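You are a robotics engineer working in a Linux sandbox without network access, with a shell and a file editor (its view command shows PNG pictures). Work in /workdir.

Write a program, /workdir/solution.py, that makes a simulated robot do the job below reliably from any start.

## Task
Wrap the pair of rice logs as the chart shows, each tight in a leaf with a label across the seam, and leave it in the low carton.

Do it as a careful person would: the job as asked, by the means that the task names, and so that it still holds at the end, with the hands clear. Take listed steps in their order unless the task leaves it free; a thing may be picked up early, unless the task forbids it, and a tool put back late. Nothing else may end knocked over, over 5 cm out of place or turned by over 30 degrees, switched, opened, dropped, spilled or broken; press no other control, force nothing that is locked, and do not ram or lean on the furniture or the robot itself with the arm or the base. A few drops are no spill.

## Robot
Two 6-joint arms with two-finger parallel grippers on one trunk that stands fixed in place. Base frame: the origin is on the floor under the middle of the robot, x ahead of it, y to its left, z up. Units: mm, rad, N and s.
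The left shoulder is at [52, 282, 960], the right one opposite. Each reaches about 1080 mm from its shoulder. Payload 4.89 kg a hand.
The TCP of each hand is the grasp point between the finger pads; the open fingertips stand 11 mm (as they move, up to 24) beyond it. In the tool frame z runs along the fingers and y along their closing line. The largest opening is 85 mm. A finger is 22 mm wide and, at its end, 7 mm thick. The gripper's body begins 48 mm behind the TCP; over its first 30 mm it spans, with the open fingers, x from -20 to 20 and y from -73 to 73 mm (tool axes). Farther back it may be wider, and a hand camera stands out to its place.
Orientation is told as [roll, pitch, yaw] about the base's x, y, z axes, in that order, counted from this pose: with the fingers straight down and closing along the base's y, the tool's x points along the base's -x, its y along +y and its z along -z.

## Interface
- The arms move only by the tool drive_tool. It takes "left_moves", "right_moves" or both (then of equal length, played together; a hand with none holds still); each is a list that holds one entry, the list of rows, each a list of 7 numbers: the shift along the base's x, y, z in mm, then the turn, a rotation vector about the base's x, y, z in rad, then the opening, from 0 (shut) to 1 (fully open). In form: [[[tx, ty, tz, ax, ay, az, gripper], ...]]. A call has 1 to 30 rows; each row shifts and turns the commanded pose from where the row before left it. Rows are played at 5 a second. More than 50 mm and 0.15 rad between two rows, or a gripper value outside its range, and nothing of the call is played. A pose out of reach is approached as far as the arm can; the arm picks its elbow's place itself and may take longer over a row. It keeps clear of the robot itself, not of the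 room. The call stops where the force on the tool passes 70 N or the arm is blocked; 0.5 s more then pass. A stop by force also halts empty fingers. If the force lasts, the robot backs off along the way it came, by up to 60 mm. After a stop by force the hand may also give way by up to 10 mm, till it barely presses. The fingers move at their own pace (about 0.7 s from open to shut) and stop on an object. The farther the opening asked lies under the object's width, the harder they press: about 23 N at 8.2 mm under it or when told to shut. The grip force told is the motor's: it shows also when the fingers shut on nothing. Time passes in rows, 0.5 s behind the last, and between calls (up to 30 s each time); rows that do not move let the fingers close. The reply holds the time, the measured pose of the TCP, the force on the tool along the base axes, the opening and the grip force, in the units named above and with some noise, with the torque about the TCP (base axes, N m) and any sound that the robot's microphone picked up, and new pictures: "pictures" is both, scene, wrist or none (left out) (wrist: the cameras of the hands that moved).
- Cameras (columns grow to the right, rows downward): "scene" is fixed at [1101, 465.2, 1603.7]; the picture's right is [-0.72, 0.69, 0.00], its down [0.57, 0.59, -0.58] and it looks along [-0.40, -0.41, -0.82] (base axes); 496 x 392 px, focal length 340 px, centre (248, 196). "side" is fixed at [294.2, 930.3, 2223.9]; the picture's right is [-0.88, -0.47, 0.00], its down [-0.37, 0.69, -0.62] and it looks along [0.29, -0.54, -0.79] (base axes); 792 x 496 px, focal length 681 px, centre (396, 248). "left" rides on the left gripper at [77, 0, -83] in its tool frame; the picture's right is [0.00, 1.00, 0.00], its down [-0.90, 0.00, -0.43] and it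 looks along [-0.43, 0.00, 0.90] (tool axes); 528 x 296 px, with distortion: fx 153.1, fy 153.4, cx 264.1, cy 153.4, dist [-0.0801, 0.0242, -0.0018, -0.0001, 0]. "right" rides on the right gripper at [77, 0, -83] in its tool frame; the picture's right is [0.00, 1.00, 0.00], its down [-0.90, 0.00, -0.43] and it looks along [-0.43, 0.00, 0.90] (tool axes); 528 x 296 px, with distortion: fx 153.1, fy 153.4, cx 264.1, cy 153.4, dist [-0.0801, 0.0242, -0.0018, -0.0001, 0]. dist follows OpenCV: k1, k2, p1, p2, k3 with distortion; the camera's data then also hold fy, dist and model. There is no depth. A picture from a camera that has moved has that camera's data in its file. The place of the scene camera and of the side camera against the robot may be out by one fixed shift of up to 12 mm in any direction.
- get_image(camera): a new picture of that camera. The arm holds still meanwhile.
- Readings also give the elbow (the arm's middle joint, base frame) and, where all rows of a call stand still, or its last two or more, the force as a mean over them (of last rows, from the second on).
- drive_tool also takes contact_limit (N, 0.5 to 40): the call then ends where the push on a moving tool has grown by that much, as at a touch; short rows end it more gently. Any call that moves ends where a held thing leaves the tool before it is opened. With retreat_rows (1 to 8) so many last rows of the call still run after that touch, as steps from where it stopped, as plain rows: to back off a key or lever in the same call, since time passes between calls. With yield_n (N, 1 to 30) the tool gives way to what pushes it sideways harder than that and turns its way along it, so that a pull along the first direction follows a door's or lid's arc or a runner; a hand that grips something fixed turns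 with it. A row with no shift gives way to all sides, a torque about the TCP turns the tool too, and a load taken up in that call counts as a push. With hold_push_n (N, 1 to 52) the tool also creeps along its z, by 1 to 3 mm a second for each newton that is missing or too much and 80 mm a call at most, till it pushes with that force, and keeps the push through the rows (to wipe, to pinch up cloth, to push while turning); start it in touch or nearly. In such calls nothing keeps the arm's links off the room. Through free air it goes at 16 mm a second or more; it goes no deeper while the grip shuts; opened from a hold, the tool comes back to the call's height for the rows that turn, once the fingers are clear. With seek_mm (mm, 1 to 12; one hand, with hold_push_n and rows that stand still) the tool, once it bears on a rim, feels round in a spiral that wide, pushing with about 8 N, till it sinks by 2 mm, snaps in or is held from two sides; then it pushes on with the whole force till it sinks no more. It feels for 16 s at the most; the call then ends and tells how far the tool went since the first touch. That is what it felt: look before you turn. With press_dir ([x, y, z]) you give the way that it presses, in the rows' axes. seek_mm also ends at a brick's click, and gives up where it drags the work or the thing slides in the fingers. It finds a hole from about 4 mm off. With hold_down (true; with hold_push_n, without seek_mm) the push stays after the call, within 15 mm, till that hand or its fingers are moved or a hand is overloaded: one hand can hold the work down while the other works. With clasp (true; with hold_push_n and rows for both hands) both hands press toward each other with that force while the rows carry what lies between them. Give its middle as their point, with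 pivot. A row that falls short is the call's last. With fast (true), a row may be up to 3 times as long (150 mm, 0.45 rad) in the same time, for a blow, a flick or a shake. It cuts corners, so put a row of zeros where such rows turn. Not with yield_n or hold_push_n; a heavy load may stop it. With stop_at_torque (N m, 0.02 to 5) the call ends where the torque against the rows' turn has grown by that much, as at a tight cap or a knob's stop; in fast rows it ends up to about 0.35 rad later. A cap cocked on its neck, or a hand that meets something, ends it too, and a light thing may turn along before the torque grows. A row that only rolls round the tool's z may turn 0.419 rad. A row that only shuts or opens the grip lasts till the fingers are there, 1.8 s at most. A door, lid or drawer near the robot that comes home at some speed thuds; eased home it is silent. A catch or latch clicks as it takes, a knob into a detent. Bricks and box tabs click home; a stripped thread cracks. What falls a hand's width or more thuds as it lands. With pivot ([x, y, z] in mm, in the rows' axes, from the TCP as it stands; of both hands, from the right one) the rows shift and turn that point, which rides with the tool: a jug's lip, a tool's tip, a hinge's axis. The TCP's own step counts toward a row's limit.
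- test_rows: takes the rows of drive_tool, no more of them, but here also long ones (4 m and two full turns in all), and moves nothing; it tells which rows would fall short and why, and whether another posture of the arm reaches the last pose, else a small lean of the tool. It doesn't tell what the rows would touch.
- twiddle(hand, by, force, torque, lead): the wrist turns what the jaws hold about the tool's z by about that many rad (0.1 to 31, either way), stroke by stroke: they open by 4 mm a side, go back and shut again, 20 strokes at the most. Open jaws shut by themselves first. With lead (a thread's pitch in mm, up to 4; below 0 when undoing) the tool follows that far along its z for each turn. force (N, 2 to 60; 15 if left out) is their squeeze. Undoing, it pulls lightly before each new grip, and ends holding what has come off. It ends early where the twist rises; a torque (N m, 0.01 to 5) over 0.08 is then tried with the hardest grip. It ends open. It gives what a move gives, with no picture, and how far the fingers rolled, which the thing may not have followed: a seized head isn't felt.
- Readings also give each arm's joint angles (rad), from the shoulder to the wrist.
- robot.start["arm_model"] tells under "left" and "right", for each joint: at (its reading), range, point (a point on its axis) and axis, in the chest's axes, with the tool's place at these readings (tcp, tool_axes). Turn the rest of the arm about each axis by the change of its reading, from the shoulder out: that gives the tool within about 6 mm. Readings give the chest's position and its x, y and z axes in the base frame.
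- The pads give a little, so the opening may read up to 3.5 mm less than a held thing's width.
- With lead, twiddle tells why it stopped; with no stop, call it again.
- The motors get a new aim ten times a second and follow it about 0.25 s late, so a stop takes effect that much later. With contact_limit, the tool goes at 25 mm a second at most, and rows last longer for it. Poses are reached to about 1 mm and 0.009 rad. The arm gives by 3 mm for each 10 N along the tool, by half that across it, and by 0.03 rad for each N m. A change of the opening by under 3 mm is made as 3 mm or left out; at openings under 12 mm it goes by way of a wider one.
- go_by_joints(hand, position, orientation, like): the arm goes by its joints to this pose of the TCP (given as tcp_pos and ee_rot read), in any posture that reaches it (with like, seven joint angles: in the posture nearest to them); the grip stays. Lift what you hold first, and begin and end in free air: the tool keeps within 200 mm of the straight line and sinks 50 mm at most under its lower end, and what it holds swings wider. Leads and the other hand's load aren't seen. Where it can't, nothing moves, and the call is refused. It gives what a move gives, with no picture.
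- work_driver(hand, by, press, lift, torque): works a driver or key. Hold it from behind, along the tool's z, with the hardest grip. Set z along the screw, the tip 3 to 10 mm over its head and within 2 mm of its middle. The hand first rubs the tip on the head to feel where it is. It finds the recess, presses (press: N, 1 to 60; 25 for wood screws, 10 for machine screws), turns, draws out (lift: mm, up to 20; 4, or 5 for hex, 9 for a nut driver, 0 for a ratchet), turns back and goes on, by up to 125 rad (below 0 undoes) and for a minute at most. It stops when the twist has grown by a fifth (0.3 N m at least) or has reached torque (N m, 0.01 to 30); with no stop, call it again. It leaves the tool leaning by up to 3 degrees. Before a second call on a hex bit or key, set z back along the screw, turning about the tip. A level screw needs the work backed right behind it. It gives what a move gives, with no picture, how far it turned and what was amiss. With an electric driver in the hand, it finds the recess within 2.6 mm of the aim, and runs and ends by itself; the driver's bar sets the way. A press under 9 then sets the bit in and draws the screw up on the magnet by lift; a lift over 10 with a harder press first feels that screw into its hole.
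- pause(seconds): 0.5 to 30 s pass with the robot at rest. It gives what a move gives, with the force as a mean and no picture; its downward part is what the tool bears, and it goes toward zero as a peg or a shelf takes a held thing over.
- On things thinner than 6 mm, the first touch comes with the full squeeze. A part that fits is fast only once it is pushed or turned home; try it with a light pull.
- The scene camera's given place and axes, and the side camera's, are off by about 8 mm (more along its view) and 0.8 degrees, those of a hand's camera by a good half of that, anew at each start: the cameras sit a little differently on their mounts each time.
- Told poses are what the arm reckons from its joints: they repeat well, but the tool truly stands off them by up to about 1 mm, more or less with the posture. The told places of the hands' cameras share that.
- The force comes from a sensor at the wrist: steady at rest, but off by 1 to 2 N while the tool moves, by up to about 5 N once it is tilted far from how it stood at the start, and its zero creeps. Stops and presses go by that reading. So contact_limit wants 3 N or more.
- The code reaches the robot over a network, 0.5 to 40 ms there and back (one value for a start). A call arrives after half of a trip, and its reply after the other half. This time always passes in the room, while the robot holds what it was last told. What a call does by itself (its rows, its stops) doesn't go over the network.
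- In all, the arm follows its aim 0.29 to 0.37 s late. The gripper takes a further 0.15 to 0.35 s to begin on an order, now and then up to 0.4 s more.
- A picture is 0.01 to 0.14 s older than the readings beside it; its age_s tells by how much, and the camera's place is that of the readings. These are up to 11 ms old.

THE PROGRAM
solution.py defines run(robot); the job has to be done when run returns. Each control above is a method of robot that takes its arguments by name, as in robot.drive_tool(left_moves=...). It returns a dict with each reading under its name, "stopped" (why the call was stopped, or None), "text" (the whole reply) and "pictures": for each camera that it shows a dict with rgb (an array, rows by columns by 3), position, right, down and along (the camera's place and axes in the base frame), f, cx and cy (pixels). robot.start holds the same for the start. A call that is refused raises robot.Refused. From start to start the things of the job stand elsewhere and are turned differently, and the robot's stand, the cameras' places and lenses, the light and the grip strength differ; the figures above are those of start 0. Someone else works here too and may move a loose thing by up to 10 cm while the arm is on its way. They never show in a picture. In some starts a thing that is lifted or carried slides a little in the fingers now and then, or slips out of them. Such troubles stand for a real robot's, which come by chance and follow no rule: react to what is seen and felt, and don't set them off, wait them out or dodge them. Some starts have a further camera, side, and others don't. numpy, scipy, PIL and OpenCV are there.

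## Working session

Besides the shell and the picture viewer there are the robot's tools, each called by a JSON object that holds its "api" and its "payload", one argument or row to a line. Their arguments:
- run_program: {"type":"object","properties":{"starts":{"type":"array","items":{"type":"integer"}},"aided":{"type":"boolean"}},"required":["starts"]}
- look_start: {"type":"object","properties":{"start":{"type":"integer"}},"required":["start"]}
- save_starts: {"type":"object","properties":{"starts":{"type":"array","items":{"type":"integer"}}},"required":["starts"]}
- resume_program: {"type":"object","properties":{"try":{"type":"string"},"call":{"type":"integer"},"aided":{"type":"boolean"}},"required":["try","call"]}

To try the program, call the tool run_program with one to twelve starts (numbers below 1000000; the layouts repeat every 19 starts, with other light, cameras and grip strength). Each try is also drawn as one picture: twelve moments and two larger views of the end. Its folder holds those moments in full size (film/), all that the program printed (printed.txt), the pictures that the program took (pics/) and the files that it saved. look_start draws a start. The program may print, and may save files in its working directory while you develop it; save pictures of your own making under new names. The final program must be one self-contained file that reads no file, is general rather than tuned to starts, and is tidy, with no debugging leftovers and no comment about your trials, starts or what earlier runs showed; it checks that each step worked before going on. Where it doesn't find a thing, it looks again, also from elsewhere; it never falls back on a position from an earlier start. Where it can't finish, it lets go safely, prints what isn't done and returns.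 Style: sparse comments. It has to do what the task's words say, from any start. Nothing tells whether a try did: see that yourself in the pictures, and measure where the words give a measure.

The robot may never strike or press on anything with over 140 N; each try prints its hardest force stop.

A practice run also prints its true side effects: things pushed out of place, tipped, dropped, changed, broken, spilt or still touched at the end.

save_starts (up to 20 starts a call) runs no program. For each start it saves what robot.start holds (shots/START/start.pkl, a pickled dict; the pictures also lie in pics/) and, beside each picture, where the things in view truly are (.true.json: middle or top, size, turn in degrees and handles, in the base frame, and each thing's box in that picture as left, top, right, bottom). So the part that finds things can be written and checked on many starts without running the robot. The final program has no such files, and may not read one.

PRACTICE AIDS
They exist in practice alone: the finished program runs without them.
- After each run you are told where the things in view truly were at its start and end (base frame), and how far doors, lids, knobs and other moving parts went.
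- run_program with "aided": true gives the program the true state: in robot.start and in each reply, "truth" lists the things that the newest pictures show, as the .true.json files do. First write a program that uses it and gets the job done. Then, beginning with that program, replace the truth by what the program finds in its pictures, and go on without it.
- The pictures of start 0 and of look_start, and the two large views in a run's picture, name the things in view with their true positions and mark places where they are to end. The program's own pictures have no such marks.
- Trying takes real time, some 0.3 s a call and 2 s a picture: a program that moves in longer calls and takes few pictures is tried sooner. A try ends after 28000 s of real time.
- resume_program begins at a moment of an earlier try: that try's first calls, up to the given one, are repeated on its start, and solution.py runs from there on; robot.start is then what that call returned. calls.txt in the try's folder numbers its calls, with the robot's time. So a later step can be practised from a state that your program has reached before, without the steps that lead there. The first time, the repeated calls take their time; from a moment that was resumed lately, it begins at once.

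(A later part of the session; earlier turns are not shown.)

```bash
cd /workdir && cat dev/core.py
```

```text
"""Wraps two rice logs in leaves, labels them across the seam and lays them in the carton.

Each log is laid across a leaf whose end hangs over the board's edge. A fingertip takes that end
over the log, the hand tucks it under, and the roll is turned on stroke by stroke. The other hand
holds a label on the board, glue up, and the roll takes it up as it turns.
"""
import contextlib
import itertools

import cv2
import numpy as np
from scipy.optimize import least_squares
from scipy.spatial.transform import Rotation as Rot

UP = np.array([0.0, 0.0, 1.0])
TOOL_DOWN = np.diag([-1.0, 1.0, -1.0])

# Arm geometry, mm.
PLANE_OFFSET, WRIST_LINK, HAND_LENGTH, ARM_REACH = 134.0, 100.0, 242.0, 802.0
FULL_OPEN = 85.0

# Heights and sizes of the things, mm, and angles, degrees.
TABLE_Z, BOARD_Z, TRAY_Z, CARTON_Z, CRUISE_Z = 740.0, 765.0, 744.0, 744.0, 900.0
BOARD, CARTON = (180.0, 270.0), (170.0, 140.0, 40.0)
LEAF_LENGTH, LEAF_WIDTH = 165.0, 70.0
LOG_LENGTH, LOG_WIDTH, ROLL_RADIUS = 58.0, 33.0, 18.2
LABEL_LENGTH, LABEL_WIDTH, LABEL_ARC = 62.0, 28.0, 186.0
LABEL_SLOPE, LABEL_TOP, LABEL_PLACES = 52.7, 118.0, (27.0, -27.0)
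PLATE_EDGE, PLATE_HALF = 40.5, 64.0

# Where the hands first look, over the table's left and right halves.
WORK_SPOT, PACKING_SPOT = np.array([780, 170, BOARD_Z]), np.array([850, -230, BOARD_Z])


class Trouble(Exception):
    """A step did not work."""


class Stopped(Trouble):
    """The robot ended a move early."""


def unit(v):
    v = np.asarray(v, float)
    return v / np.linalg.norm(v)


def rot(axis, deg):
    return Rot.from_rotvec(unit(axis) * np.radians(deg)).as_matrix()


def sin(deg):
    return np.sin(np.radians(deg))


def cos(deg):
    return np.cos(np.radians(deg))


def heading(v):
    return np.degrees(np.arctan2(v[1], v[0]))


def wrap(deg, period=360):
    return (deg + period / 2) % period - period / 2


def tool_axes(z, x):
    z = unit(z)
    x = unit(x - z * (x @ z))
    return np.column_stack([x, np.cross(z, x), z])


def tip_length(width):
    """How far the fingertips stand beyond the TCP."""
    return np.sqrt(57.5 ** 2 - (width / 2 - 5.5) ** 2) - 33


def backed(pose, distance):
    return pose[0] - distance * pose[1][:, 2], pose[1]


def raised(pose, height):
    return pose[0] + height * UP, pose[1]


class Frame:
    """A level frame: u ahead, v to its left, heights from the origin."""

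    def __init__(self, origin, yaw):
        self.o, self.yaw = np.array(origin, float), yaw
        self.u = np.array([cos(yaw), sin(yaw), 0.0])
        self.v = np.cross(UP, self.u)
        self.axes = np.column_stack([self.u, self.v, UP])

    def at(self, a, b=0.0, h=0.0):
        return self.o + self.axes @ (a, b, h)

    def world(self, points):
        return self.o + np.asarray(points, float) @ self.axes.T

    def local(self, points):
        return (np.asarray(points, float) - self.o) @ self.axes

    def moved(self, a, b=0.0, turn=0.0):
        return Frame(self.at(a, b), self.yaw + turn)

    def toward(self, other, share):
        return Frame(self.o + (other.o - self.o) * share, self.yaw + wrap(other.yaw - self.yaw) * share)

    def facing(self, yaw, period=180):
        """The same thing's frame, turned by whole periods to face as near that way as it can."""
        return Frame(self.o, yaw + wrap(self.yaw - yaw, period))

    def distance(self, other):
        return np.linalg.norm((other.o - self.o)[:2])


class Arm:
    def __init__(self, robot, name):
        self.robot, self.name = robot, name
        self.side = 1 if name == 'left' else -1
        self.shoulder = np.array(robot.start['chest position']) + robot.start['arm_model'][name]['point'][0]
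        self.mount = np.zeros(6)
        self.reply = robot.start
        self.opening = min(FULL_OPEN, self.width)
        self.p, self.R = self.measured()

    def read(self, key):
        return np.array(self.reply[f'{self.name}_{key}'], float)

    @property
    def width(self):
        return float(self.read('gripper_width'))

    @property
    def holding(self):
        return self.read('gripper_force') > 1.5 and self.width > 25

    @property
    def pose(self):
        return self.p, self.R

    def measured(self):
        return self.read('tcp_pos'), Rot.from_euler('xyz', self.read('ee_rot')).as_matrix() @ TOOL_DOWN

    def _wrist(self, p, z):
        """The last wrist link's direction, and the reach to spare, for a tool at p that points along z."""
        w = p - HAND_LENGTH * z - self.shoulder
        pan = heading(w) + self.side * np.degrees(np.arcsin(PLANE_OFFSET / np.hypot(*w[:2])))
        out = np.array([cos(pan), sin(pan), 0.0])
        link = unit(np.cross(z, np.cross(UP, out)))
        joint = w - WRIST_LINK * link
        return link, ARM_REACH - np.hypot(joint @ out, joint[2])

    def spare(self, *poses):
        return min(self._wrist(p, R[:, 2])[1] for p, R in (pose[:2] for pose in poses))

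    def roll_of(self, p, R):
        home = -self._wrist(p, R[:, 2])[0]
        return np.degrees(np.arctan2(R[:, 0] @ np.cross(R[:, 2], home), R[:, 0] @ home))

    def rolled(self, p, z, roll):
        return p, tool_axes(z, rot(z, roll) @ -self._wrist(p, z)[0])

    def outward(self, p):
        return unit((p - self.shoulder) * (1, 1, 0))

    def reachable(self, p, R):
        """The pose, drawn toward the shoulder if it lies too far."""
        return p + min(0, self.spare((p, R))) * self.outward(p), R

    def _rows(self, way, step, turn):
        """The rows through the way, and the pose after each."""
        p, R, opening, rows, poses = self.p, self.R, self.opening, [], []
        for pose in way:
            opening = pose[2] if len(pose) > 2 else opening
            shift, spin = pose[0] - p, Rot.from_matrix(pose[1] @ R.T).as_rotvec()
            n = max(1, int(np.ceil(max(np.linalg.norm(shift) / step, np.degrees(np.linalg.norm(spin)) / turn))))
            rows += [[float(v) for v in (*shift / n, *spin / n, opening / FULL_OPEN)]] * n
            poses += [(p + shift * t, Rot.from_rotvec(spin * t).as_matrix() @ R, opening) for t in np.arange(1, n + 1) / n]
            p, R = pose[:2]
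        return rows, poses

    def _play(self, rows, options):
        """Tells why the rows were stopped, if they were."""
        for i in range(0, len(rows), 30):
            self.reply = self.robot.drive_tool(**{f'{self.name}_moves': [rows[i:i + 30]]}, **options)
            self.opening = rows[i:i + 30][-1][6] * FULL_OPEN
            if self.reply['stopped']:
                return self.reply['stopped']

    def path(self, way, step=45.0, turn=8.3, **options):
        """Goes through the poses (p, R[, opening]) in rows of at most so many mm and degrees."""
        for _ in range(4):
            rows, poses = self._rows(way, step, turn)
            stop = self._play(rows, options)
            if not stop:
                self.p, self.R = poses[-1][:2]
                return
            self.p, self.R = self.measured()
            # A loss that the grip force does not bear out is no reason to stop.
            if 'held thing' not in stop or not self.holding:
                break
            way = poses[np.argmin([np.linalg.norm(pose[0] - self.p) for pose in poses]):]
        raise Stopped(stop)

    def feel(self, pose, limit, slack):
        """Goes to the pose gently; a touch may end the move only within the slack of it."""
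        try:
            self.path([pose], step=5, contact_limit=limit)
        except Stopped:
            if np.linalg.norm(self.p - pose[0]) > slack:
                raise

    def grip(self, opening):
        self.path([(self.p, self.R, opening)])

    def clamp(self, *openings):
        """Shuts to one opening after the other until something a little wider is held."""
        for opening in openings:
            with contextlib.suppress(Stopped):
                self.grip(opening)
            if self.holding and 0.9 < self.width - opening < 8:
                return
            self.grip(opening + 10)
        raise Trouble(f'the {self.name} hand missed its grip')

    def route(self, pose, over=None):
        """Poses that lead up to a height, across without winding the wrist through its stop, and down."""
        p0, p1 = self.p.copy(), pose[0].copy()
        if over is not None:
            p0[2], p1[2] = max(p0[2], over), max(p1[2], over)
        r0, r1 = self.roll_of(p0, self.R), self.roll_of(p1, pose[1])
        z0, z1 = self.R[:, 2], pose[1][:, 2]
        n = int(max(np.linalg.norm(p1 - p0) / 42, np.hypot(r1 - r0, np.degrees(np.arccos(min(1, z0 @ z1)))) / 7)) + 1
        way = [(p0, self.R)] if p0[2] > self.p[2] else []
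        way += [self.rolled(p0 + (p1 - p0) * t, unit(z0 + (z1 - z0) * t), r0 + (r1 - r0) * t)
                for t in np.linspace(0, 1, n + 1)[1:]]
        way = [self.reachable(*w) for w in way]
        return (way if p1[2] > pose[0][2] else way[:-1]) + [pose]

    def travel(self, pose, over=CRUISE_Z, opening=None, **pace):
        way = self.route(pose[:2], over)
        self.path(way if opening is None else [(*w, opening) for w in way], **pace)
        self.p, self.R = self.measured()

    def park(self, opening=FULL_OPEN):
        p = self.shoulder + (540, 15 * self.side, 20)
        if np.linalg.norm(p - self.p) > 10:
            self.travel(self.rolled(p, -UP, 0), opening=opening)

    def view(self, target, distance, roll=0.0, lean=0.0, beyond=0.0):
        """A pose that shows the target, leaning outward as far as the reach asks."""
        target = np.asarray(target, float)
        while True:
            z = sin(lean) * self.outward(target) - cos(lean) * UP
            p, R = self.rolled(target - distance * z, z, roll)
            pose = p - beyond * R[:, 0], R
            if self.spare(pose) > 10 or lean >= 50:
                return pose
            lean += 2.5
```

```bash
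cd /workdir && cat dev/job.py
```

```text
# ---------------------------------------------------------------- poses

OVERHANG = 20.0
LOG_ON_LEAF = 111.0 - LEAF_LENGTH / 2
FOLD_DEPTH, GRIP_DEPTH = 2.8, 4.3
FLAT, SHORT_TAIL = 14.7, 25.0
STROKE = (-26, 19)

# The front fingertip's way over the log: ahead of its axis, above the board, the hand's tilt, the opening.
FOLD = [(-46, 40, 32, 18.9), (-40, 42, 30, 43.9), (-32, 42, 28.2, 63.5), (-10, 42, 31.8, 63.5), (2, 41, 34.2, 60.5),
        (6, 40, 38.8, 52.6), (9, 38, 43.2, 45.3), (13, 34, 40.6, 41.5), (17, 28, 28.8, 40.5), (19.5, 21, 14.6, 39.8)]

# Places along the lane in which a roll is wound, mm.
TUCK_X, REST_X, LABEL_TIP_X, END_X = -22.0, -46.0, 38.0, 32.0


def finger_pose(frame, a, h, tilt, opening, b=0.0, finger=1, camera=-1):
    """Puts the inner tip of the forward finger (1), or the point between the tips (0), at (a, b, h).

    The fingers close along u and point forward by tilt; the camera is on the left (1) or right (-1).
    """
    R = rot(frame.v, -tilt) @ tool_axes(-UP, camera * frame.v)
    return frame.at(a, b, h) - R[:, 2] * tip_length(opening) - R[:, 1] * camera * finger * opening / 2, R, opening


def roll_pose(frame, x=0.0, up=0.0, turn=0.0, depth=FOLD_DEPTH):
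    """Holds a roll by its sides at x, so far up, turned forward by turn, the tips depth past its axis."""
    return finger_pose(frame, x - depth * sin(turn), 17.3 + up - depth * cos(turn), -turn, 35.0, finger=0)[:2]


def watch_pose(roll, turn=0.0):
    return roll_pose(roll.moved(0, -15), 20 + 45 * sin(turn), 45 * cos(turn), turn)


def press_pose(leaf, a, h, lean):
    """Fingertips at a height over the leaf, side by side across it."""
    R = tool_axes(leaf.u * sin(lean) - UP * cos(lean), -leaf.u)
    return leaf.at(a, 0, h + 11 * abs(sin(lean))) - tip_length(44) * R[:, 2], R


def log_pose(log, tilt, up=0.0):
    """Holds the log by its ends."""
    R = tool_axes(log.u * sin(tilt) - UP * cos(tilt), -log.u)
    return log.at(0, 0, LOG_WIDTH / 2 + up) - (8.5 + tilt / 10) * R[:, 2], R


def pinch_pose(holder, place, skew, back=0.0):
    """Pinches the top of the label at that place, or stands so far back from it."""
    R = tool_axes(holder.u * cos(LABEL_SLOPE) - UP * sin(LABEL_SLOPE), holder.v) @ rot((0, 1, 0), -skew)
    return holder.world(on_plate(7 - back, place)) - tip_length(0) * R[:, 2], R


def label_pose(lane, x, h, skew):
    """Shut fingertips at (x, h) that point back along the lane and hold a label glue up."""
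    R = finger_pose(lane, x, h, -55, 0, finger=0, camera=1)[1] @ rot((0, 1, 0), -skew)
    return lane.at(x, 0, h + 11 * sin(skew) * cos(55)) - tip_length(0) * R[:, 2], R


def leaned(pose, axis, angle, pivot):
    turn = rot(axis, angle)
    return pivot + turn @ (pose[0] - pivot), turn @ pose[1]


def within_reach(arm, make, angles=np.arange(0, 36, 1.0), spare=6):
    """The first angle at which the arm reaches all the poses that make gives."""
    for angle in angles:
        if arm.spare(*make(angle)) >= spare:
            return angle
    raise Trouble('out of reach')


# ---------------------------------------------------------------- the job

def lies_on(log, leaf):
    a, b, h = leaf.local(log.o)
    return abs(a) < 65 and abs(b) < 22 and abs(h) < 5


def well_laid(log, leaf):
    a, b, _ = leaf.local(log.o)
    return abs(a - LOG_ON_LEAF) < 3.5 and abs(b) < 6 and abs(wrap(log.yaw - leaf.yaw, 180)) < 5


class Job:
    def __init__(self, robot):
        self.robot = robot
        self.left, self.right = Arm(robot, 'left'), Arm(robot, 'right')
        self.board = self.carton = self.holder = self.lane = None
        self.labels, self.spare_leaves, self.packed = [], [], {}
        self.labelled = False
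        self.skew = None  # of the label in the right hand, if there is one
        self.aside = self.leeway = 0.0

    def note(self, tag, arm=None, lane=None):
        pass

    # Looking

    def look(self, arm, tag=''):
        return Shot(arm, self.robot.get_image(camera=arm.name)['pictures'][arm.name])

    def find(self, arm, name, spot, first, target):
        """What spot finds from the first pose or, failing that, from other sides."""
        distance = np.linalg.norm(first[0] - target) + 40
        for pose in (first, arm.view(target, distance, 35), arm.view(target, distance, -35, 10)):
            arm.travel(pose, over=None if np.linalg.norm(pose[0] - arm.p) < 130 else CRUISE_Z, opening=FULL_OPEN)
            found = spot(self.look(arm, name))
            if found:
                return found
        raise Trouble(f'the {name} is not in sight')

    def calibrate(self, arm, overview, leaves):
        """Fits the hand camera's mount to the leaves as seen from several sides."""
        shots = [overview]
        for roll in (-85, 0, 85):
            arm.travel(arm.view((leaves[0].o + leaves[1].o) / 2, 130, roll, 10, 25), over=None)
            shots.append(self.look(arm, 'cal'))
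        leaves, fitting = align(shots, leaves, leaf_outline, LEAFY, (12, 6, 3, 2), calibrate=True)
        self.note('cal %.2f' % fitting)
        if fitting < 0.5:
            raise Trouble('the views of the leaves do not agree')
        return leaves

    def survey(self):
        def pair(shot):
            leaves = spot_leaves(shot)
            return (shot, leaves) if len(leaves) == 2 else None
        left, right = self.left, self.right
        right.park()
        overview, leaves = self.find(left, 'pair of leaves', pair, left.view(WORK_SPOT, 280), WORK_SPOT)
        leaves = self.calibrate(left, overview, leaves)
        guess = leaves[0].toward(leaves[1], 0.5).moved(BOARD[0] / 2 + OVERHANG - LEAF_LENGTH / 2)
        self.board = spot_board(overview, guess) or guess
        self.note('board %s %.1f fit %.2f' % (guess.local(self.board.o), self.board.yaw - guess.yaw, spot_board.fit))
        left.park()
        pose = right.view(PACKING_SPOT, 290, 0, 15)
        right.travel(pose, opening=FULL_OPEN)
        self.calibrate(right, self.look(right, 'survey'), leaves)
        self.carton = self.find(right, 'carton', lambda shot: spot_carton(shot, self.board), pose, PACKING_SPOT)
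        self.holder = self.find(right, 'label holder', spot_blue, pose, PACKING_SPOT)
        self.see_holder()
        right.park()

    def take_stock(self, spot, name):
        """Looks over the board and the tray."""
        middle = self.board.at(-20, 110)
        return self.find(self.left, name, spot, self.left.view(middle, 270), middle)

    def see_holder(self):
        arm = self.right
        for _ in range(3):
            target = self.holder.world(on_plate(31, 0)) + 90 * self.holder.u
            arm.path([raised(arm.pose, max(0, 920 - arm.p[2]))])
            holder, self.labels = self.find(arm, 'next label', lambda shot: spot_holder(shot, self.holder),
                                            arm.view(target, 70, 0, 15), target)
            moved, self.holder = holder.distance(self.holder), holder
            if moved < 25:
                break

    def see_bed(self, arm, leaf):
        """The leaf as it lies now, and the log on it."""
        def spot(shot):
            logs = spot_logs(shot, leaf, (-110, 130), (-90, 90))
            found = min(spot_leaves(shot, logs), key=leaf.distance, default=leaf)
            guess = found.facing(leaf.yaw) if found.distance(leaf) < 50 else leaf
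            (seen,), fitting = align([shot], [guess], leaf_outline, LEAFY)
            self.note('bed fit %.2f' % fitting)
            if logs and fitting > 0.35:
                return seen, align([shot], [min(logs, key=seen.distance)], log_outline, RICY, (5, 3))[0][0]
        return self.find(arm, 'leaf with its log', spot, arm.view(leaf.at(20), 100), leaf.at(20))

    def see_roll(self, guess, turn=0.0):
        """The roll near the guess, and the picture of it."""
        def spot(shot):
            if spot_logs(shot, guess, (-70, 70), (-60, 60)):
                raise Trouble('the leaf has come open')
            roll = spot_roll(shot, guess)
            return roll and (roll, shot)
        roll, shot = self.find(self.left, 'roll', spot, self.left.reachable(*watch_pose(guess, turn)), guess.o)
        self.note('roll', roll, shot)
        return roll, shot

    # The log on its leaf

    def lay_log(self, log, leaf):
        arm, beds = self.left, [leaf.moved(a).facing(0) for a in (LOG_ON_LEAF, -LOG_ON_LEAF, 60, -60)]
        bed = max(beds, key=lambda bed: on_board(self.board, bed.o, 30))
        tilt = within_reach(arm, lambda t: (raised(log_pose(log, t), 75), raised(log_pose(bed, t), 75)))

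        def spot(shot):
            found = min(spot_logs(shot, log, (-130, 130), (-130, 130)), key=log.distance, default=None)
            return found and align([shot], [supported(shot, self.board, found)], log_outline, RICY, (5, 3))[0][0]

        for _ in range(4):
            seen = self.find(arm, 'log', spot, raised(log_pose(log, tilt), 70), log.o)
            moved, log = seen.distance(log), seen
            if moved < 12:
                break
        pose = log_pose(log, tilt)
        arm.travel(raised(pose, 38), over=None, opening=72)
        try:
            arm.feel(pose, 6, 3)
        except Stopped:
            arm.path([arm.reachable(*raised(pose, 70))], step=20)
            if self.find(arm, 'log', spot, arm.pose, log.o).distance(log) > 6:
                raise
            self.carry(log, bed, arms=[arm])
            return
        arm.clamp(52.8, 49.8); self.note('log', arm)
        pose = log_pose(bed, tilt, 0.7)
        arm.path([raised(arm.pose, 12)], step=12)
        arm.travel(raised(pose, 20), over=pose[0][2] + 20)
        arm.path([raised(pose, 8)], step=12)
        arm.feel(pose, 4, 6)
        arm.grip(70)
        arm.path([raised(pose, 25), (*raised(pose, 60), FULL_OPEN)], step=25)

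    def at_edge(self, leaf):
        a, b, _ = self.board.local(leaf.at(-LEAF_LENGTH / 2))
        return abs(a + BOARD[0] / 2 + OVERHANG) < 8 and abs(b) < 85 and abs(wrap(leaf.yaw - self.board.yaw)) < 8

    def drag_leaf(self, leaf, log):
        """Presses on the leaf beside the log and draws both to the board's near edge."""
        arm, ahead = self.left, leaf.local(log.o)[0]
        if ahead < 0 and abs(wrap(leaf.yaw + 180 - self.board.yaw)) < 125:
            leaf, ahead = leaf.moved(0, 0, 180), -ahead
        home = self.board.moved(LEAF_LENGTH / 2 - BOARD[0] / 2 - OVERHANG, 65)
        spots = [a for a in range(-40, 77, 2) if abs(a - ahead) > 33 and on_board(self.board, leaf.at(a), 14)]
        if not spots:
            raise Trouble('the leaf has slid off the board')
        a = min(spots, key=abs)
        way = [leaf.toward(home, t) for t in np.linspace(0, 1, 13)]
        lean = within_reach(arm, lambda lean: [press_pose(frame, a, 10, lean) for frame in way])
        arm.travel(arm.reachable(*press_pose(leaf, a, 45, lean)), over=None, opening=44)
        arm.path([press_pose(leaf, a, 8, lean)], step=20)
        arm.feel(press_pose(leaf, a, -4, lean), 3, 8); self.note('press', arm)
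        h = np.clip(arm.p[2] - press_pose(leaf, a, 2, lean)[0][2], -4, 0)
        arm.path([press_pose(frame, a, h, lean) for frame in way], step=6, turn=4); self.note('dragged', arm)
        arm.path([arm.reachable(*raised(arm.pose, 50))], step=20)
        return home

    def make_bed(self, leaf, log):
        """Gets the leaf to hang over the board's edge with the log across it."""
        for _ in range(6):
            if not lies_on(log, leaf) or self.at_edge(leaf) and not well_laid(log, leaf):
                self.lay_log(log, leaf)
            elif not self.at_edge(leaf):
                leaf = self.drag_leaf(leaf, log)
            leaf, log = self.see_bed(self.left, leaf)
            self.note('bed %s %.1f' % (leaf.local(log.o)[:2], wrap(log.yaw - leaf.yaw, 180)))
            if self.at_edge(leaf) and well_laid(log, leaf):
                return leaf, log
        raise Trouble('the log does not stay in its place on the leaf')

    # Rolling up

    def pinch_skew(self):
        """How far askew the fingers must take the next label to reach it."""
        place = self.labels[0]
        return within_reach(self.right, lambda skew: [pinch_pose(self.holder, place, skew, back) for back in (0, 50)])

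    def choose_lane(self, tucker):
        """Where on the board, and which way, to roll: within reach and off any other leaf. Also the reach to spare."""
        options, skew = [], self.pinch_skew()
        limit = max([-BOARD[1] / 2] + [self.board.local(leaf.o)[1] + 44 for leaf in self.spare_leaves])
        for a, b, yaw in itertools.product(range(-36, 5, 4), range(12, 85, 8), range(-124, -84, 3)):
            lane = Frame(self.board.at(a, b), yaw)
            corners = self.board.local(lane.moved(5).world(box(116, 66, 0)))
            room = min(BOARD[0] / 2 - np.abs(corners[:, 0]).max(), BOARD[1] / 2 - corners[:, 1].max(),
                       corners[:, 1].min() - limit)
            if room < 0 or abs(self.right.roll_of(*label_pose(lane, 150, 100, skew))) > 168:
                continue
            winding = [roll_pose(lane, *where) for where in ((-10, 30, -40), (END_X + 15, 0, 25), (END_X, 30))]
            tucking = [roll_pose(lane, *where) for where in ((85, 85), (2, 23, 65), (0, 30))]
            spare = min(self.left.spare(*winding), tucker.spare(*tucking))
            options.append((min(spare, 30) + min(room, 15), lane, spare))
        if not options:
            raise Trouble('there is no room to roll')
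        return max(options, key=lambda option: option[0])[1:]

    def plan_fold(self, leaf):
        """The hand that folds this leaf, and the lane."""
        plans = []
        for arm in (self.left, self.right) if self.skew is None else (self.left,):
            lane, spare = self.choose_lane(arm)
            plans.append((min(spare, arm.spare(roll_pose(leaf, LOG_ON_LEAF)), 10), arm, lane))
        self.note('spare %s' % [(round(p[0]), p[1].name) for p in plans])
        return max(plans, key=lambda plan: plan[0])[1:]

    def fold(self, arm, leaf, log):
        """Lifts the leaf's overhanging end with a fingertip, takes it over the log and pinches it to both sides."""
        def at(*where):
            return finger_pose(edge, *where)

        edge = leaf.moved(-LEAF_LENGTH / 2)
        s = edge.local(log.o)[0] - 0.5
        over = [at(s + a, *rest) for a, *rest in FOLD]
        arm.travel(at(-30, 40, 45, 0), over=None, opening=0)
        arm.path([at(-15, -12, 45, 0), at(3, -13, 45, 0), at(12, 3, 48, 0), at(34, 9, 48, 0), at(48, 24, 42, 0),
                  at(s - 50, 36, 32, 0)], step=10)
        arm.path(over[:3], step=8)
        arm.path(over[3:5], step=6, turn=4.6)
        arm.path(over[5:8], step=3, turn=4.6); self.note('hung', arm, edge.moved(s))
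        tilt = within_reach(arm, lambda tilt: [roll_pose(edge, s, 0, -tilt)], spare=1)
        down = [pose for pose, row in zip(over[8:], FOLD[8:]) if row[2] > tilt]
        arm.path([*down, (*roll_pose(edge, s, -0.6, -tilt), 39)], step=4, turn=4.6); self.note('down', arm)
        arm.clamp(33, 31); self.note('fold', arm, edge.moved(s))
        shot = self.look(arm, 'arch')
        arch, tail = arch_of(shot, edge.moved(s)), tail_of(shot, edge.moved(s)); self.note('arch %.1f tail %d' % (arch, tail))
        if arch > 3.5 + self.leeway or tail < 52 - 2 * self.leeway:
            self.leeway += 0.5
            raise Trouble('the fold is slack, or the log has turned in it')

    def lift_fold(self, arm, leaf):
        arm.path([arm.reachable(arm.p + 10 * leaf.u + up * UP, arm.R) for up in (30, 70)], step=15)
        arm.travel(roll_pose(self.lane, 85, 85), over=None, turn=4); self.note('hung', arm, self.lane)

    def tuck(self, arm):
        """Lays the folded leaf down in the lane so that the long end trails ahead and the short end goes under the log."""
        def at(*where):
            return roll_pose(self.lane, *where)
        arm.path([at(85, 70), at(62, 63), at(44, 56, 3), at(27, 47, 16), at(15, 39, 38), at(7, 31, 56), at(2, 23, 65),
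                  at(1, 14, 62)], step=8, turn=5.7); self.note('hung', arm, self.lane)
        arm.path([at(0, 8, 54), at(-3, 3.5, 46), at(-6, -0.3, 37)], step=2)
        arm.path([at(TUCK_X, -0.3, 37)], step=3); self.note('drawn', arm, self.lane)
        arm.grip(42)
        clear = arm.p + 10 * UP + 14 * self.lane.u, arm.R
        arm.path([(arm.p + 3 * UP + self.lane.u, arm.R), clear, backed(clear, 25)], step=6)

    def roll_up(self, leaf, log):
        leaf, log = self.make_bed(leaf, log)
        arm, self.lane = self.plan_fold(leaf)
        self.note('lane %s %.0f %s' % (self.board.local(self.lane.o)[:2], self.lane.yaw, arm.name))
        if arm is self.right:
            self.left.park()
            leaf, log = self.see_bed(arm, leaf)
        self.fold(arm, leaf, log)
        self.lift_fold(arm, leaf)
        self.tuck(arm)
        if arm is self.right:
            arm.park()
        # The log lies where it was set down rather than in the middle of its still wide loop.
        laid = self.lane.moved(TUCK_X + 6)
        roll, shot = self.see_roll(laid)
        off = roll.local(laid.o)[0]
        return roll.moved(0.8 * off if abs(off) < 7 else 0), shot

    def take(self, roll, turn):
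        arm, pose = self.left, roll_pose(roll, 0, 0, turn, GRIP_DEPTH)
        arm.travel(backed(pose, 36), over=None, opening=46)
        arm.feel(pose, 7, 2.5)
        arm.clamp(33.3); self.note('take', arm)
        if arm.measured()[0][2] > pose[0][2] + 3:
            raise Trouble('a finger stands on the roll')

    def turn(self, start, end, turns):
        """Turns the held roll between two angles while it goes from one frame to the other."""
        count = int(max(abs(turns[1] - turns[0]) / 7, start.distance(end) / 6)) + 1
        self.left.path([roll_pose(start.toward(end, t), 0, 0, np.interp(t, (0, 1), turns), GRIP_DEPTH)
                        for t in np.linspace(0, 1, count + 1)[1:]])

    def release(self, arm):
        arm.grip(44)
        arm.path([backed(arm.pose, 30)], step=15)

    def stroke(self, roll, goal, turns=STROKE, aside=0.0, press=False):
        """Rolls on by one of the log's flats, holding the roll so far from its middle. Tells where to look for it."""
        if abs(wrap(roll.yaw - goal.yaw)) < 4:
            roll = Frame(roll.o, goal.yaw)
        try:
            self.take(roll.moved(0, -aside), turns[0])
            self.turn(roll.moved(0, -aside), goal.moved(0, -aside), turns)
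            if press:
                self.left.path([roll_pose(goal, 0, -1.5, turns[1] + 2, GRIP_DEPTH)])
        except Trouble as trouble:
            print('A stroke failed:', trouble)
            self.aside = max(self.aside - 3.5, 18)
            goal = Frame((*self.left.p[:2], BOARD_Z), roll.yaw).moved(0, aside)
        self.release(self.left)
        return goal

    def tighten(self, roll, shot):
        """Rolls on until a short tail of leaf is left, and draws the roll back from the label's place."""
        rest = self.lane.moved(REST_X)
        for _ in range(8):
            tail = tail_of(shot, roll)
            if tail > 70:
                raise Trouble('the leaf has come open')
            if tail > SHORT_TAIL:
                goal = Frame(roll.at(FLAT), self.lane.yaw) if tail > SHORT_TAIL + FLAT else rest
                roll = self.stroke(roll, goal, (STROKE[0], STROKE[1] + 5), press=True)
            elif roll.distance(rest) > 8:
                roll = self.stroke(roll, rest, (0, 0))
            else:
                return roll
            roll, shot = self.see_roll(roll)
        raise Trouble('the roll does not turn')

    # The label

    def fetch_label(self):
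        arm = self.right
        self.see_holder()
        skew = self.pinch_skew()

        def at(back):
            return pinch_pose(self.holder, self.labels[0], skew, back)

        arm.travel(at(50), over=920, opening=20)
        arm.path([at(20)], step=20)
        arm.feel(at(0), 6, 2)
        arm.grip(0); self.note('label skew %.0f' % skew, arm)
        face = self.holder.u * sin(LABEL_SLOPE) + UP * cos(LABEL_SLOPE)
        peeled = at(-12)[0] + 32 * face
        arm.path([arm.reachable(peeled + d * face, arm.R) for d in (0, 25)], step=8)
        self.labels, self.skew = self.labels[1:] or self.labels, skew

    def put_label(self, roll):
        """Holds the label on the board, glue up, sets the seam down on it and rolls on."""
        left, right, lane = self.left, self.right, self.lane
        if self.skew is None:
            self.fetch_label()
        right.travel(label_pose(lane, LABEL_TIP_X + 90, 120, self.skew), over=960)
        way = (60, 60), (40, 40), (15, 15), (0, 7.5)
        right.path([label_pose(lane, LABEL_TIP_X + d, h, self.skew) for d, h in way], step=15)
        roll, shot = self.see_roll(roll)
        label = spot_label(shot, lane.moved(LABEL_TIP_X - 55))
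        self.note('laid', label, shot)
        if label is None:
            self.skew = None
            raise Trouble('the label does not lie on the board')
        start, flat, end = (label.moved(a) for a in (5, 7.3, 10.5))
        self.take(roll, STROKE[0])
        left.path([roll_pose(roll, 0, 50, -33, GRIP_DEPTH), roll_pose(start, 19, 50, -33, GRIP_DEPTH)], step=12)
        left.path([roll_pose(start, d, h, -33, GRIP_DEPTH) for d, h in ((18, 36), (0, 0.3))], step=4)
        self.labelled, self.skew = True, None
        self.note('landed', left, lane)
        self.turn(start, flat, (-33, -26))
        right.path([raised(right.pose, 4)])
        right.grip(14)
        right.path([(right.p + 20 * lane.u + 8 * UP, right.R)], step=2)
        right.path([(right.p + 100 * lane.u + 80 * UP, right.R)])
        self.turn(flat, end, (-26, -16))
        self.release(left)
        right.park()
        return end

    def wind(self, roll):
        """Rolls on until the label is wound on and lies on top. The fingers keep beside it while its glue is bare."""
        self.aside = LABEL_WIDTH / 2 + 14.5
        for _ in range(12):
            roll, shot = self.see_roll(roll, 16)
            turn = label_turn(shot, roll)
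            if abs(turn) < 25:
                # The label's leading end shows only from farther ahead.
                self.left.travel(self.left.reachable(*watch_pose(roll, 40)), over=None)
                ahead = label_turn(self.look(self.left, 'ahead'), roll); self.note('ahead %d' % ahead)
                if not -60 < ahead < -24:
                    return roll
            goal = self.lane.moved(min(END_X, self.lane.local(roll.o)[0] + FLAT))
            roll = self.stroke(roll, goal, aside=self.aside if abs(turn) > 135 else 0)
        raise Trouble('the label does not come up')

    # The carton

    def carry(self, roll, goal, aim=None, arms=None):
        """Takes a roll or log by its sides to the goal, which aim may correct from the view above it."""
        def pose(frame, lean):
            axis = frame.moved(0, 0, goal.facing(-90, 90).yaw - goal.yaw).u
            return leaned(roll_pose(frame, 0, 0, 0, 5.0), axis, lean, frame.at(0, 0, 17))
        roll = roll.facing(goal.yaw)
        arm = max(arms or (self.left, self.right), key=lambda arm: min(arm.spare(pose(roll, 0), pose(goal, 0)), 10))
        lean = within_reach(arm, lambda lean: [raised(pose(frame, lean), 45) for frame in (roll, goal)])
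        self.note('carry %s %.0f' % (arm.name, lean))
        if arm is self.right:
            self.left.park()
            roll = self.find(arm, 'roll', lambda shot: spot_roll(shot, roll), arm.reachable(*watch_pose(roll)), roll.o)
        here = pose(roll, lean)
        arm.travel(backed(here, 38), over=None, opening=48)
        arm.feel(here, 7, 2.5)
        arm.clamp(33.3, 31.5); self.note('take', arm)
        arm.path([raised(here, 12)], step=12)
        over = pose(goal, lean)[0][2] + TABLE_Z + CARTON[2] + 18 - goal.o[2]
        arm.travel(raised(pose(goal, lean), over - pose(goal, lean)[0][2]), over=over)
        there = pose(aim(self.look(arm, 'aim')) if aim else goal, lean)
        arm.travel(raised(there, over - there[0][2]), over=None)
        arm.feel(there, 4, 6)
        arm.grip(44)
        arm.path([backed(arm.pose, 30), arm.reachable(*raised(there, 70))], step=20)
        return arm

    def place(self, side):
        """Where a roll is to lie in the carton."""
        carton = self.carton.facing(-90, 90)
        return Frame(carton.at(27 * side, 0, CARTON_Z - TABLE_Z), carton.yaw)

    def pack(self, roll):
        side = -1 if 1 in self.packed else 1

        def aim(shot):
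            (near,), fitting = align([shot], [self.carton], carton_outline, BROWNISH, (6, 3, 2))
            self.note('aim %s %.2f' % (self.carton.local(near.o), fitting))
            self.carton = near if fitting > 0.3 else spot_carton(shot, self.board) or self.carton
            return self.place(side)

        arm = self.carry(roll, self.place(side), aim)
        for side in [side, *self.packed]:
            self.inspect(arm, side)
        if arm is self.right:
            arm.park()

    def inspect(self, arm, side):
        """Counts a roll as packed if it lies in its place with the label up."""
        def spot(shot):
            roll = spot_roll(shot, place, 16)
            return roll and (roll, label_turn(shot, roll))
        place = self.place(side)
        self.packed.pop(side, None)
        roll, turn = self.find(arm, 'packed roll', spot, arm.reachable(*raised(watch_pose(place), 25)), place.o)
        self.note('packed %s %s' % (place.local(roll.o), turn), None, place)
        if abs(turn) > 40:
            self.carry(roll, self.lane)
            raise Trouble('the label is not up')
        self.packed[side] = roll

    # The whole

    def let_go(self):
        """Sets down what the hands hold, but for a label, and takes them up."""
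        for arm in (self.right, self.left):
            with contextlib.suppress(Stopped):
                if arm.holding:
                    arm.feel(raised(arm.pose, TABLE_Z + 20 - arm.p[2]), 4, np.inf)
                if arm.width > 25 or arm is self.right and self.skew is None:
                    arm.grip(min(FULL_OPEN, arm.width + 10))
                if arm.p[2] < CRUISE_Z:
                    arm.path([backed(arm.pose, 30)], step=15)
                    arm.path([arm.reachable(*raised(arm.pose, 50))], step=25)
        with contextlib.suppress(Stopped):
            self.right.park(0 if self.skew is not None else FULL_OPEN)

    def drop_label(self):
        """Leaves the label that the right hand holds on a corner of the board."""
        arm = self.right
        arm.travel(arm.view(self.board.at(-50, -100), 130))
        arm.feel(backed(arm.pose, -65), 3, np.inf)
        arm.grip(20)
        arm.park()

    def wrap_log(self, leaves_left):
        """Takes one log to a roll with its seam beside the label's place, from whatever state it is in."""
        def spot(shot):
            logs = spot_logs(shot, Frame((0, 0, TRAY_Z), 0), (560, 975), (-200, 700))
            logs = [supported(shot, self.board, log) for log in logs]
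            leaves = spot_leaves(shot, logs)
            if len(leaves) < leaves_left:
                roll = spot_loose_roll(shot, self.board, self.packed.values())
                return roll and (leaves, None, roll)
            leaves = align([shot], leaves, leaf_outline, LEAFY)[0]
            return logs and (leaves, min(logs, key=lambda log: (-log.o[2], log.o[0])), None)

        leaves, log, roll = self.take_stock(spot, 'log')
        if roll:
            return self.tighten(*self.see_roll(roll.facing(self.lane.yaw)))
        self.spare_leaves = leaves[1:]
        return self.tighten(*self.roll_up(leaves[0].facing(self.board.yaw - 30), log))

    def find_roll(self):
        """Finds the labelled roll, wherever it has come to lie, and brings it to the lane."""
        def spot(shot):
            return spot_loose_roll(shot, self.board, self.packed.values())
        try:
            roll = self.take_stock(spot, 'roll')
            roll = self.see_roll(roll.facing(self.lane.yaw))[0]
        except Trouble:
            self.left.park()
            roll = self.find(self.right, 'roll', spot, self.right.view(self.carton.o, 200), self.carton.o)
        if abs(roll.o[2] - BOARD_Z) < 5 and roll.distance(self.lane) < 55 and abs(wrap(roll.yaw - self.lane.yaw)) < 20:
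            return roll
        self.right.park()
        self.carry(roll, self.lane)
        self.right.park()
        return self.lane

    def make_roll(self, leaves_left):
        self.labelled = False
        for tries_left in range(8, -1, -1):
            try:
                roll = self.find_roll() if self.labelled else self.put_label(self.wrap_log(leaves_left))
                return self.pack(self.wind(roll))
            except Trouble as trouble:
                if not tries_left:
                    raise
                print('Trying again:', trouble)
                self.note('trouble', None, getattr(self, 'lane', None))
                self.let_go()

    def run(self):
        try:
            self.survey()
            for leaves_left in (2, 1):
                self.make_roll(leaves_left)
            print('Both rolls are wrapped, labelled and in the carton.')
        except (Trouble, self.robot.Refused) as trouble:
            print(f'Not done: {2 - len(self.packed)} of the two rolls not wrapped, labelled and packed, since {trouble}.')
            self.let_go()
        with contextlib.suppress(Stopped):
            self.left.park()
            if self.skew is not None:
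                self.drop_label()
```

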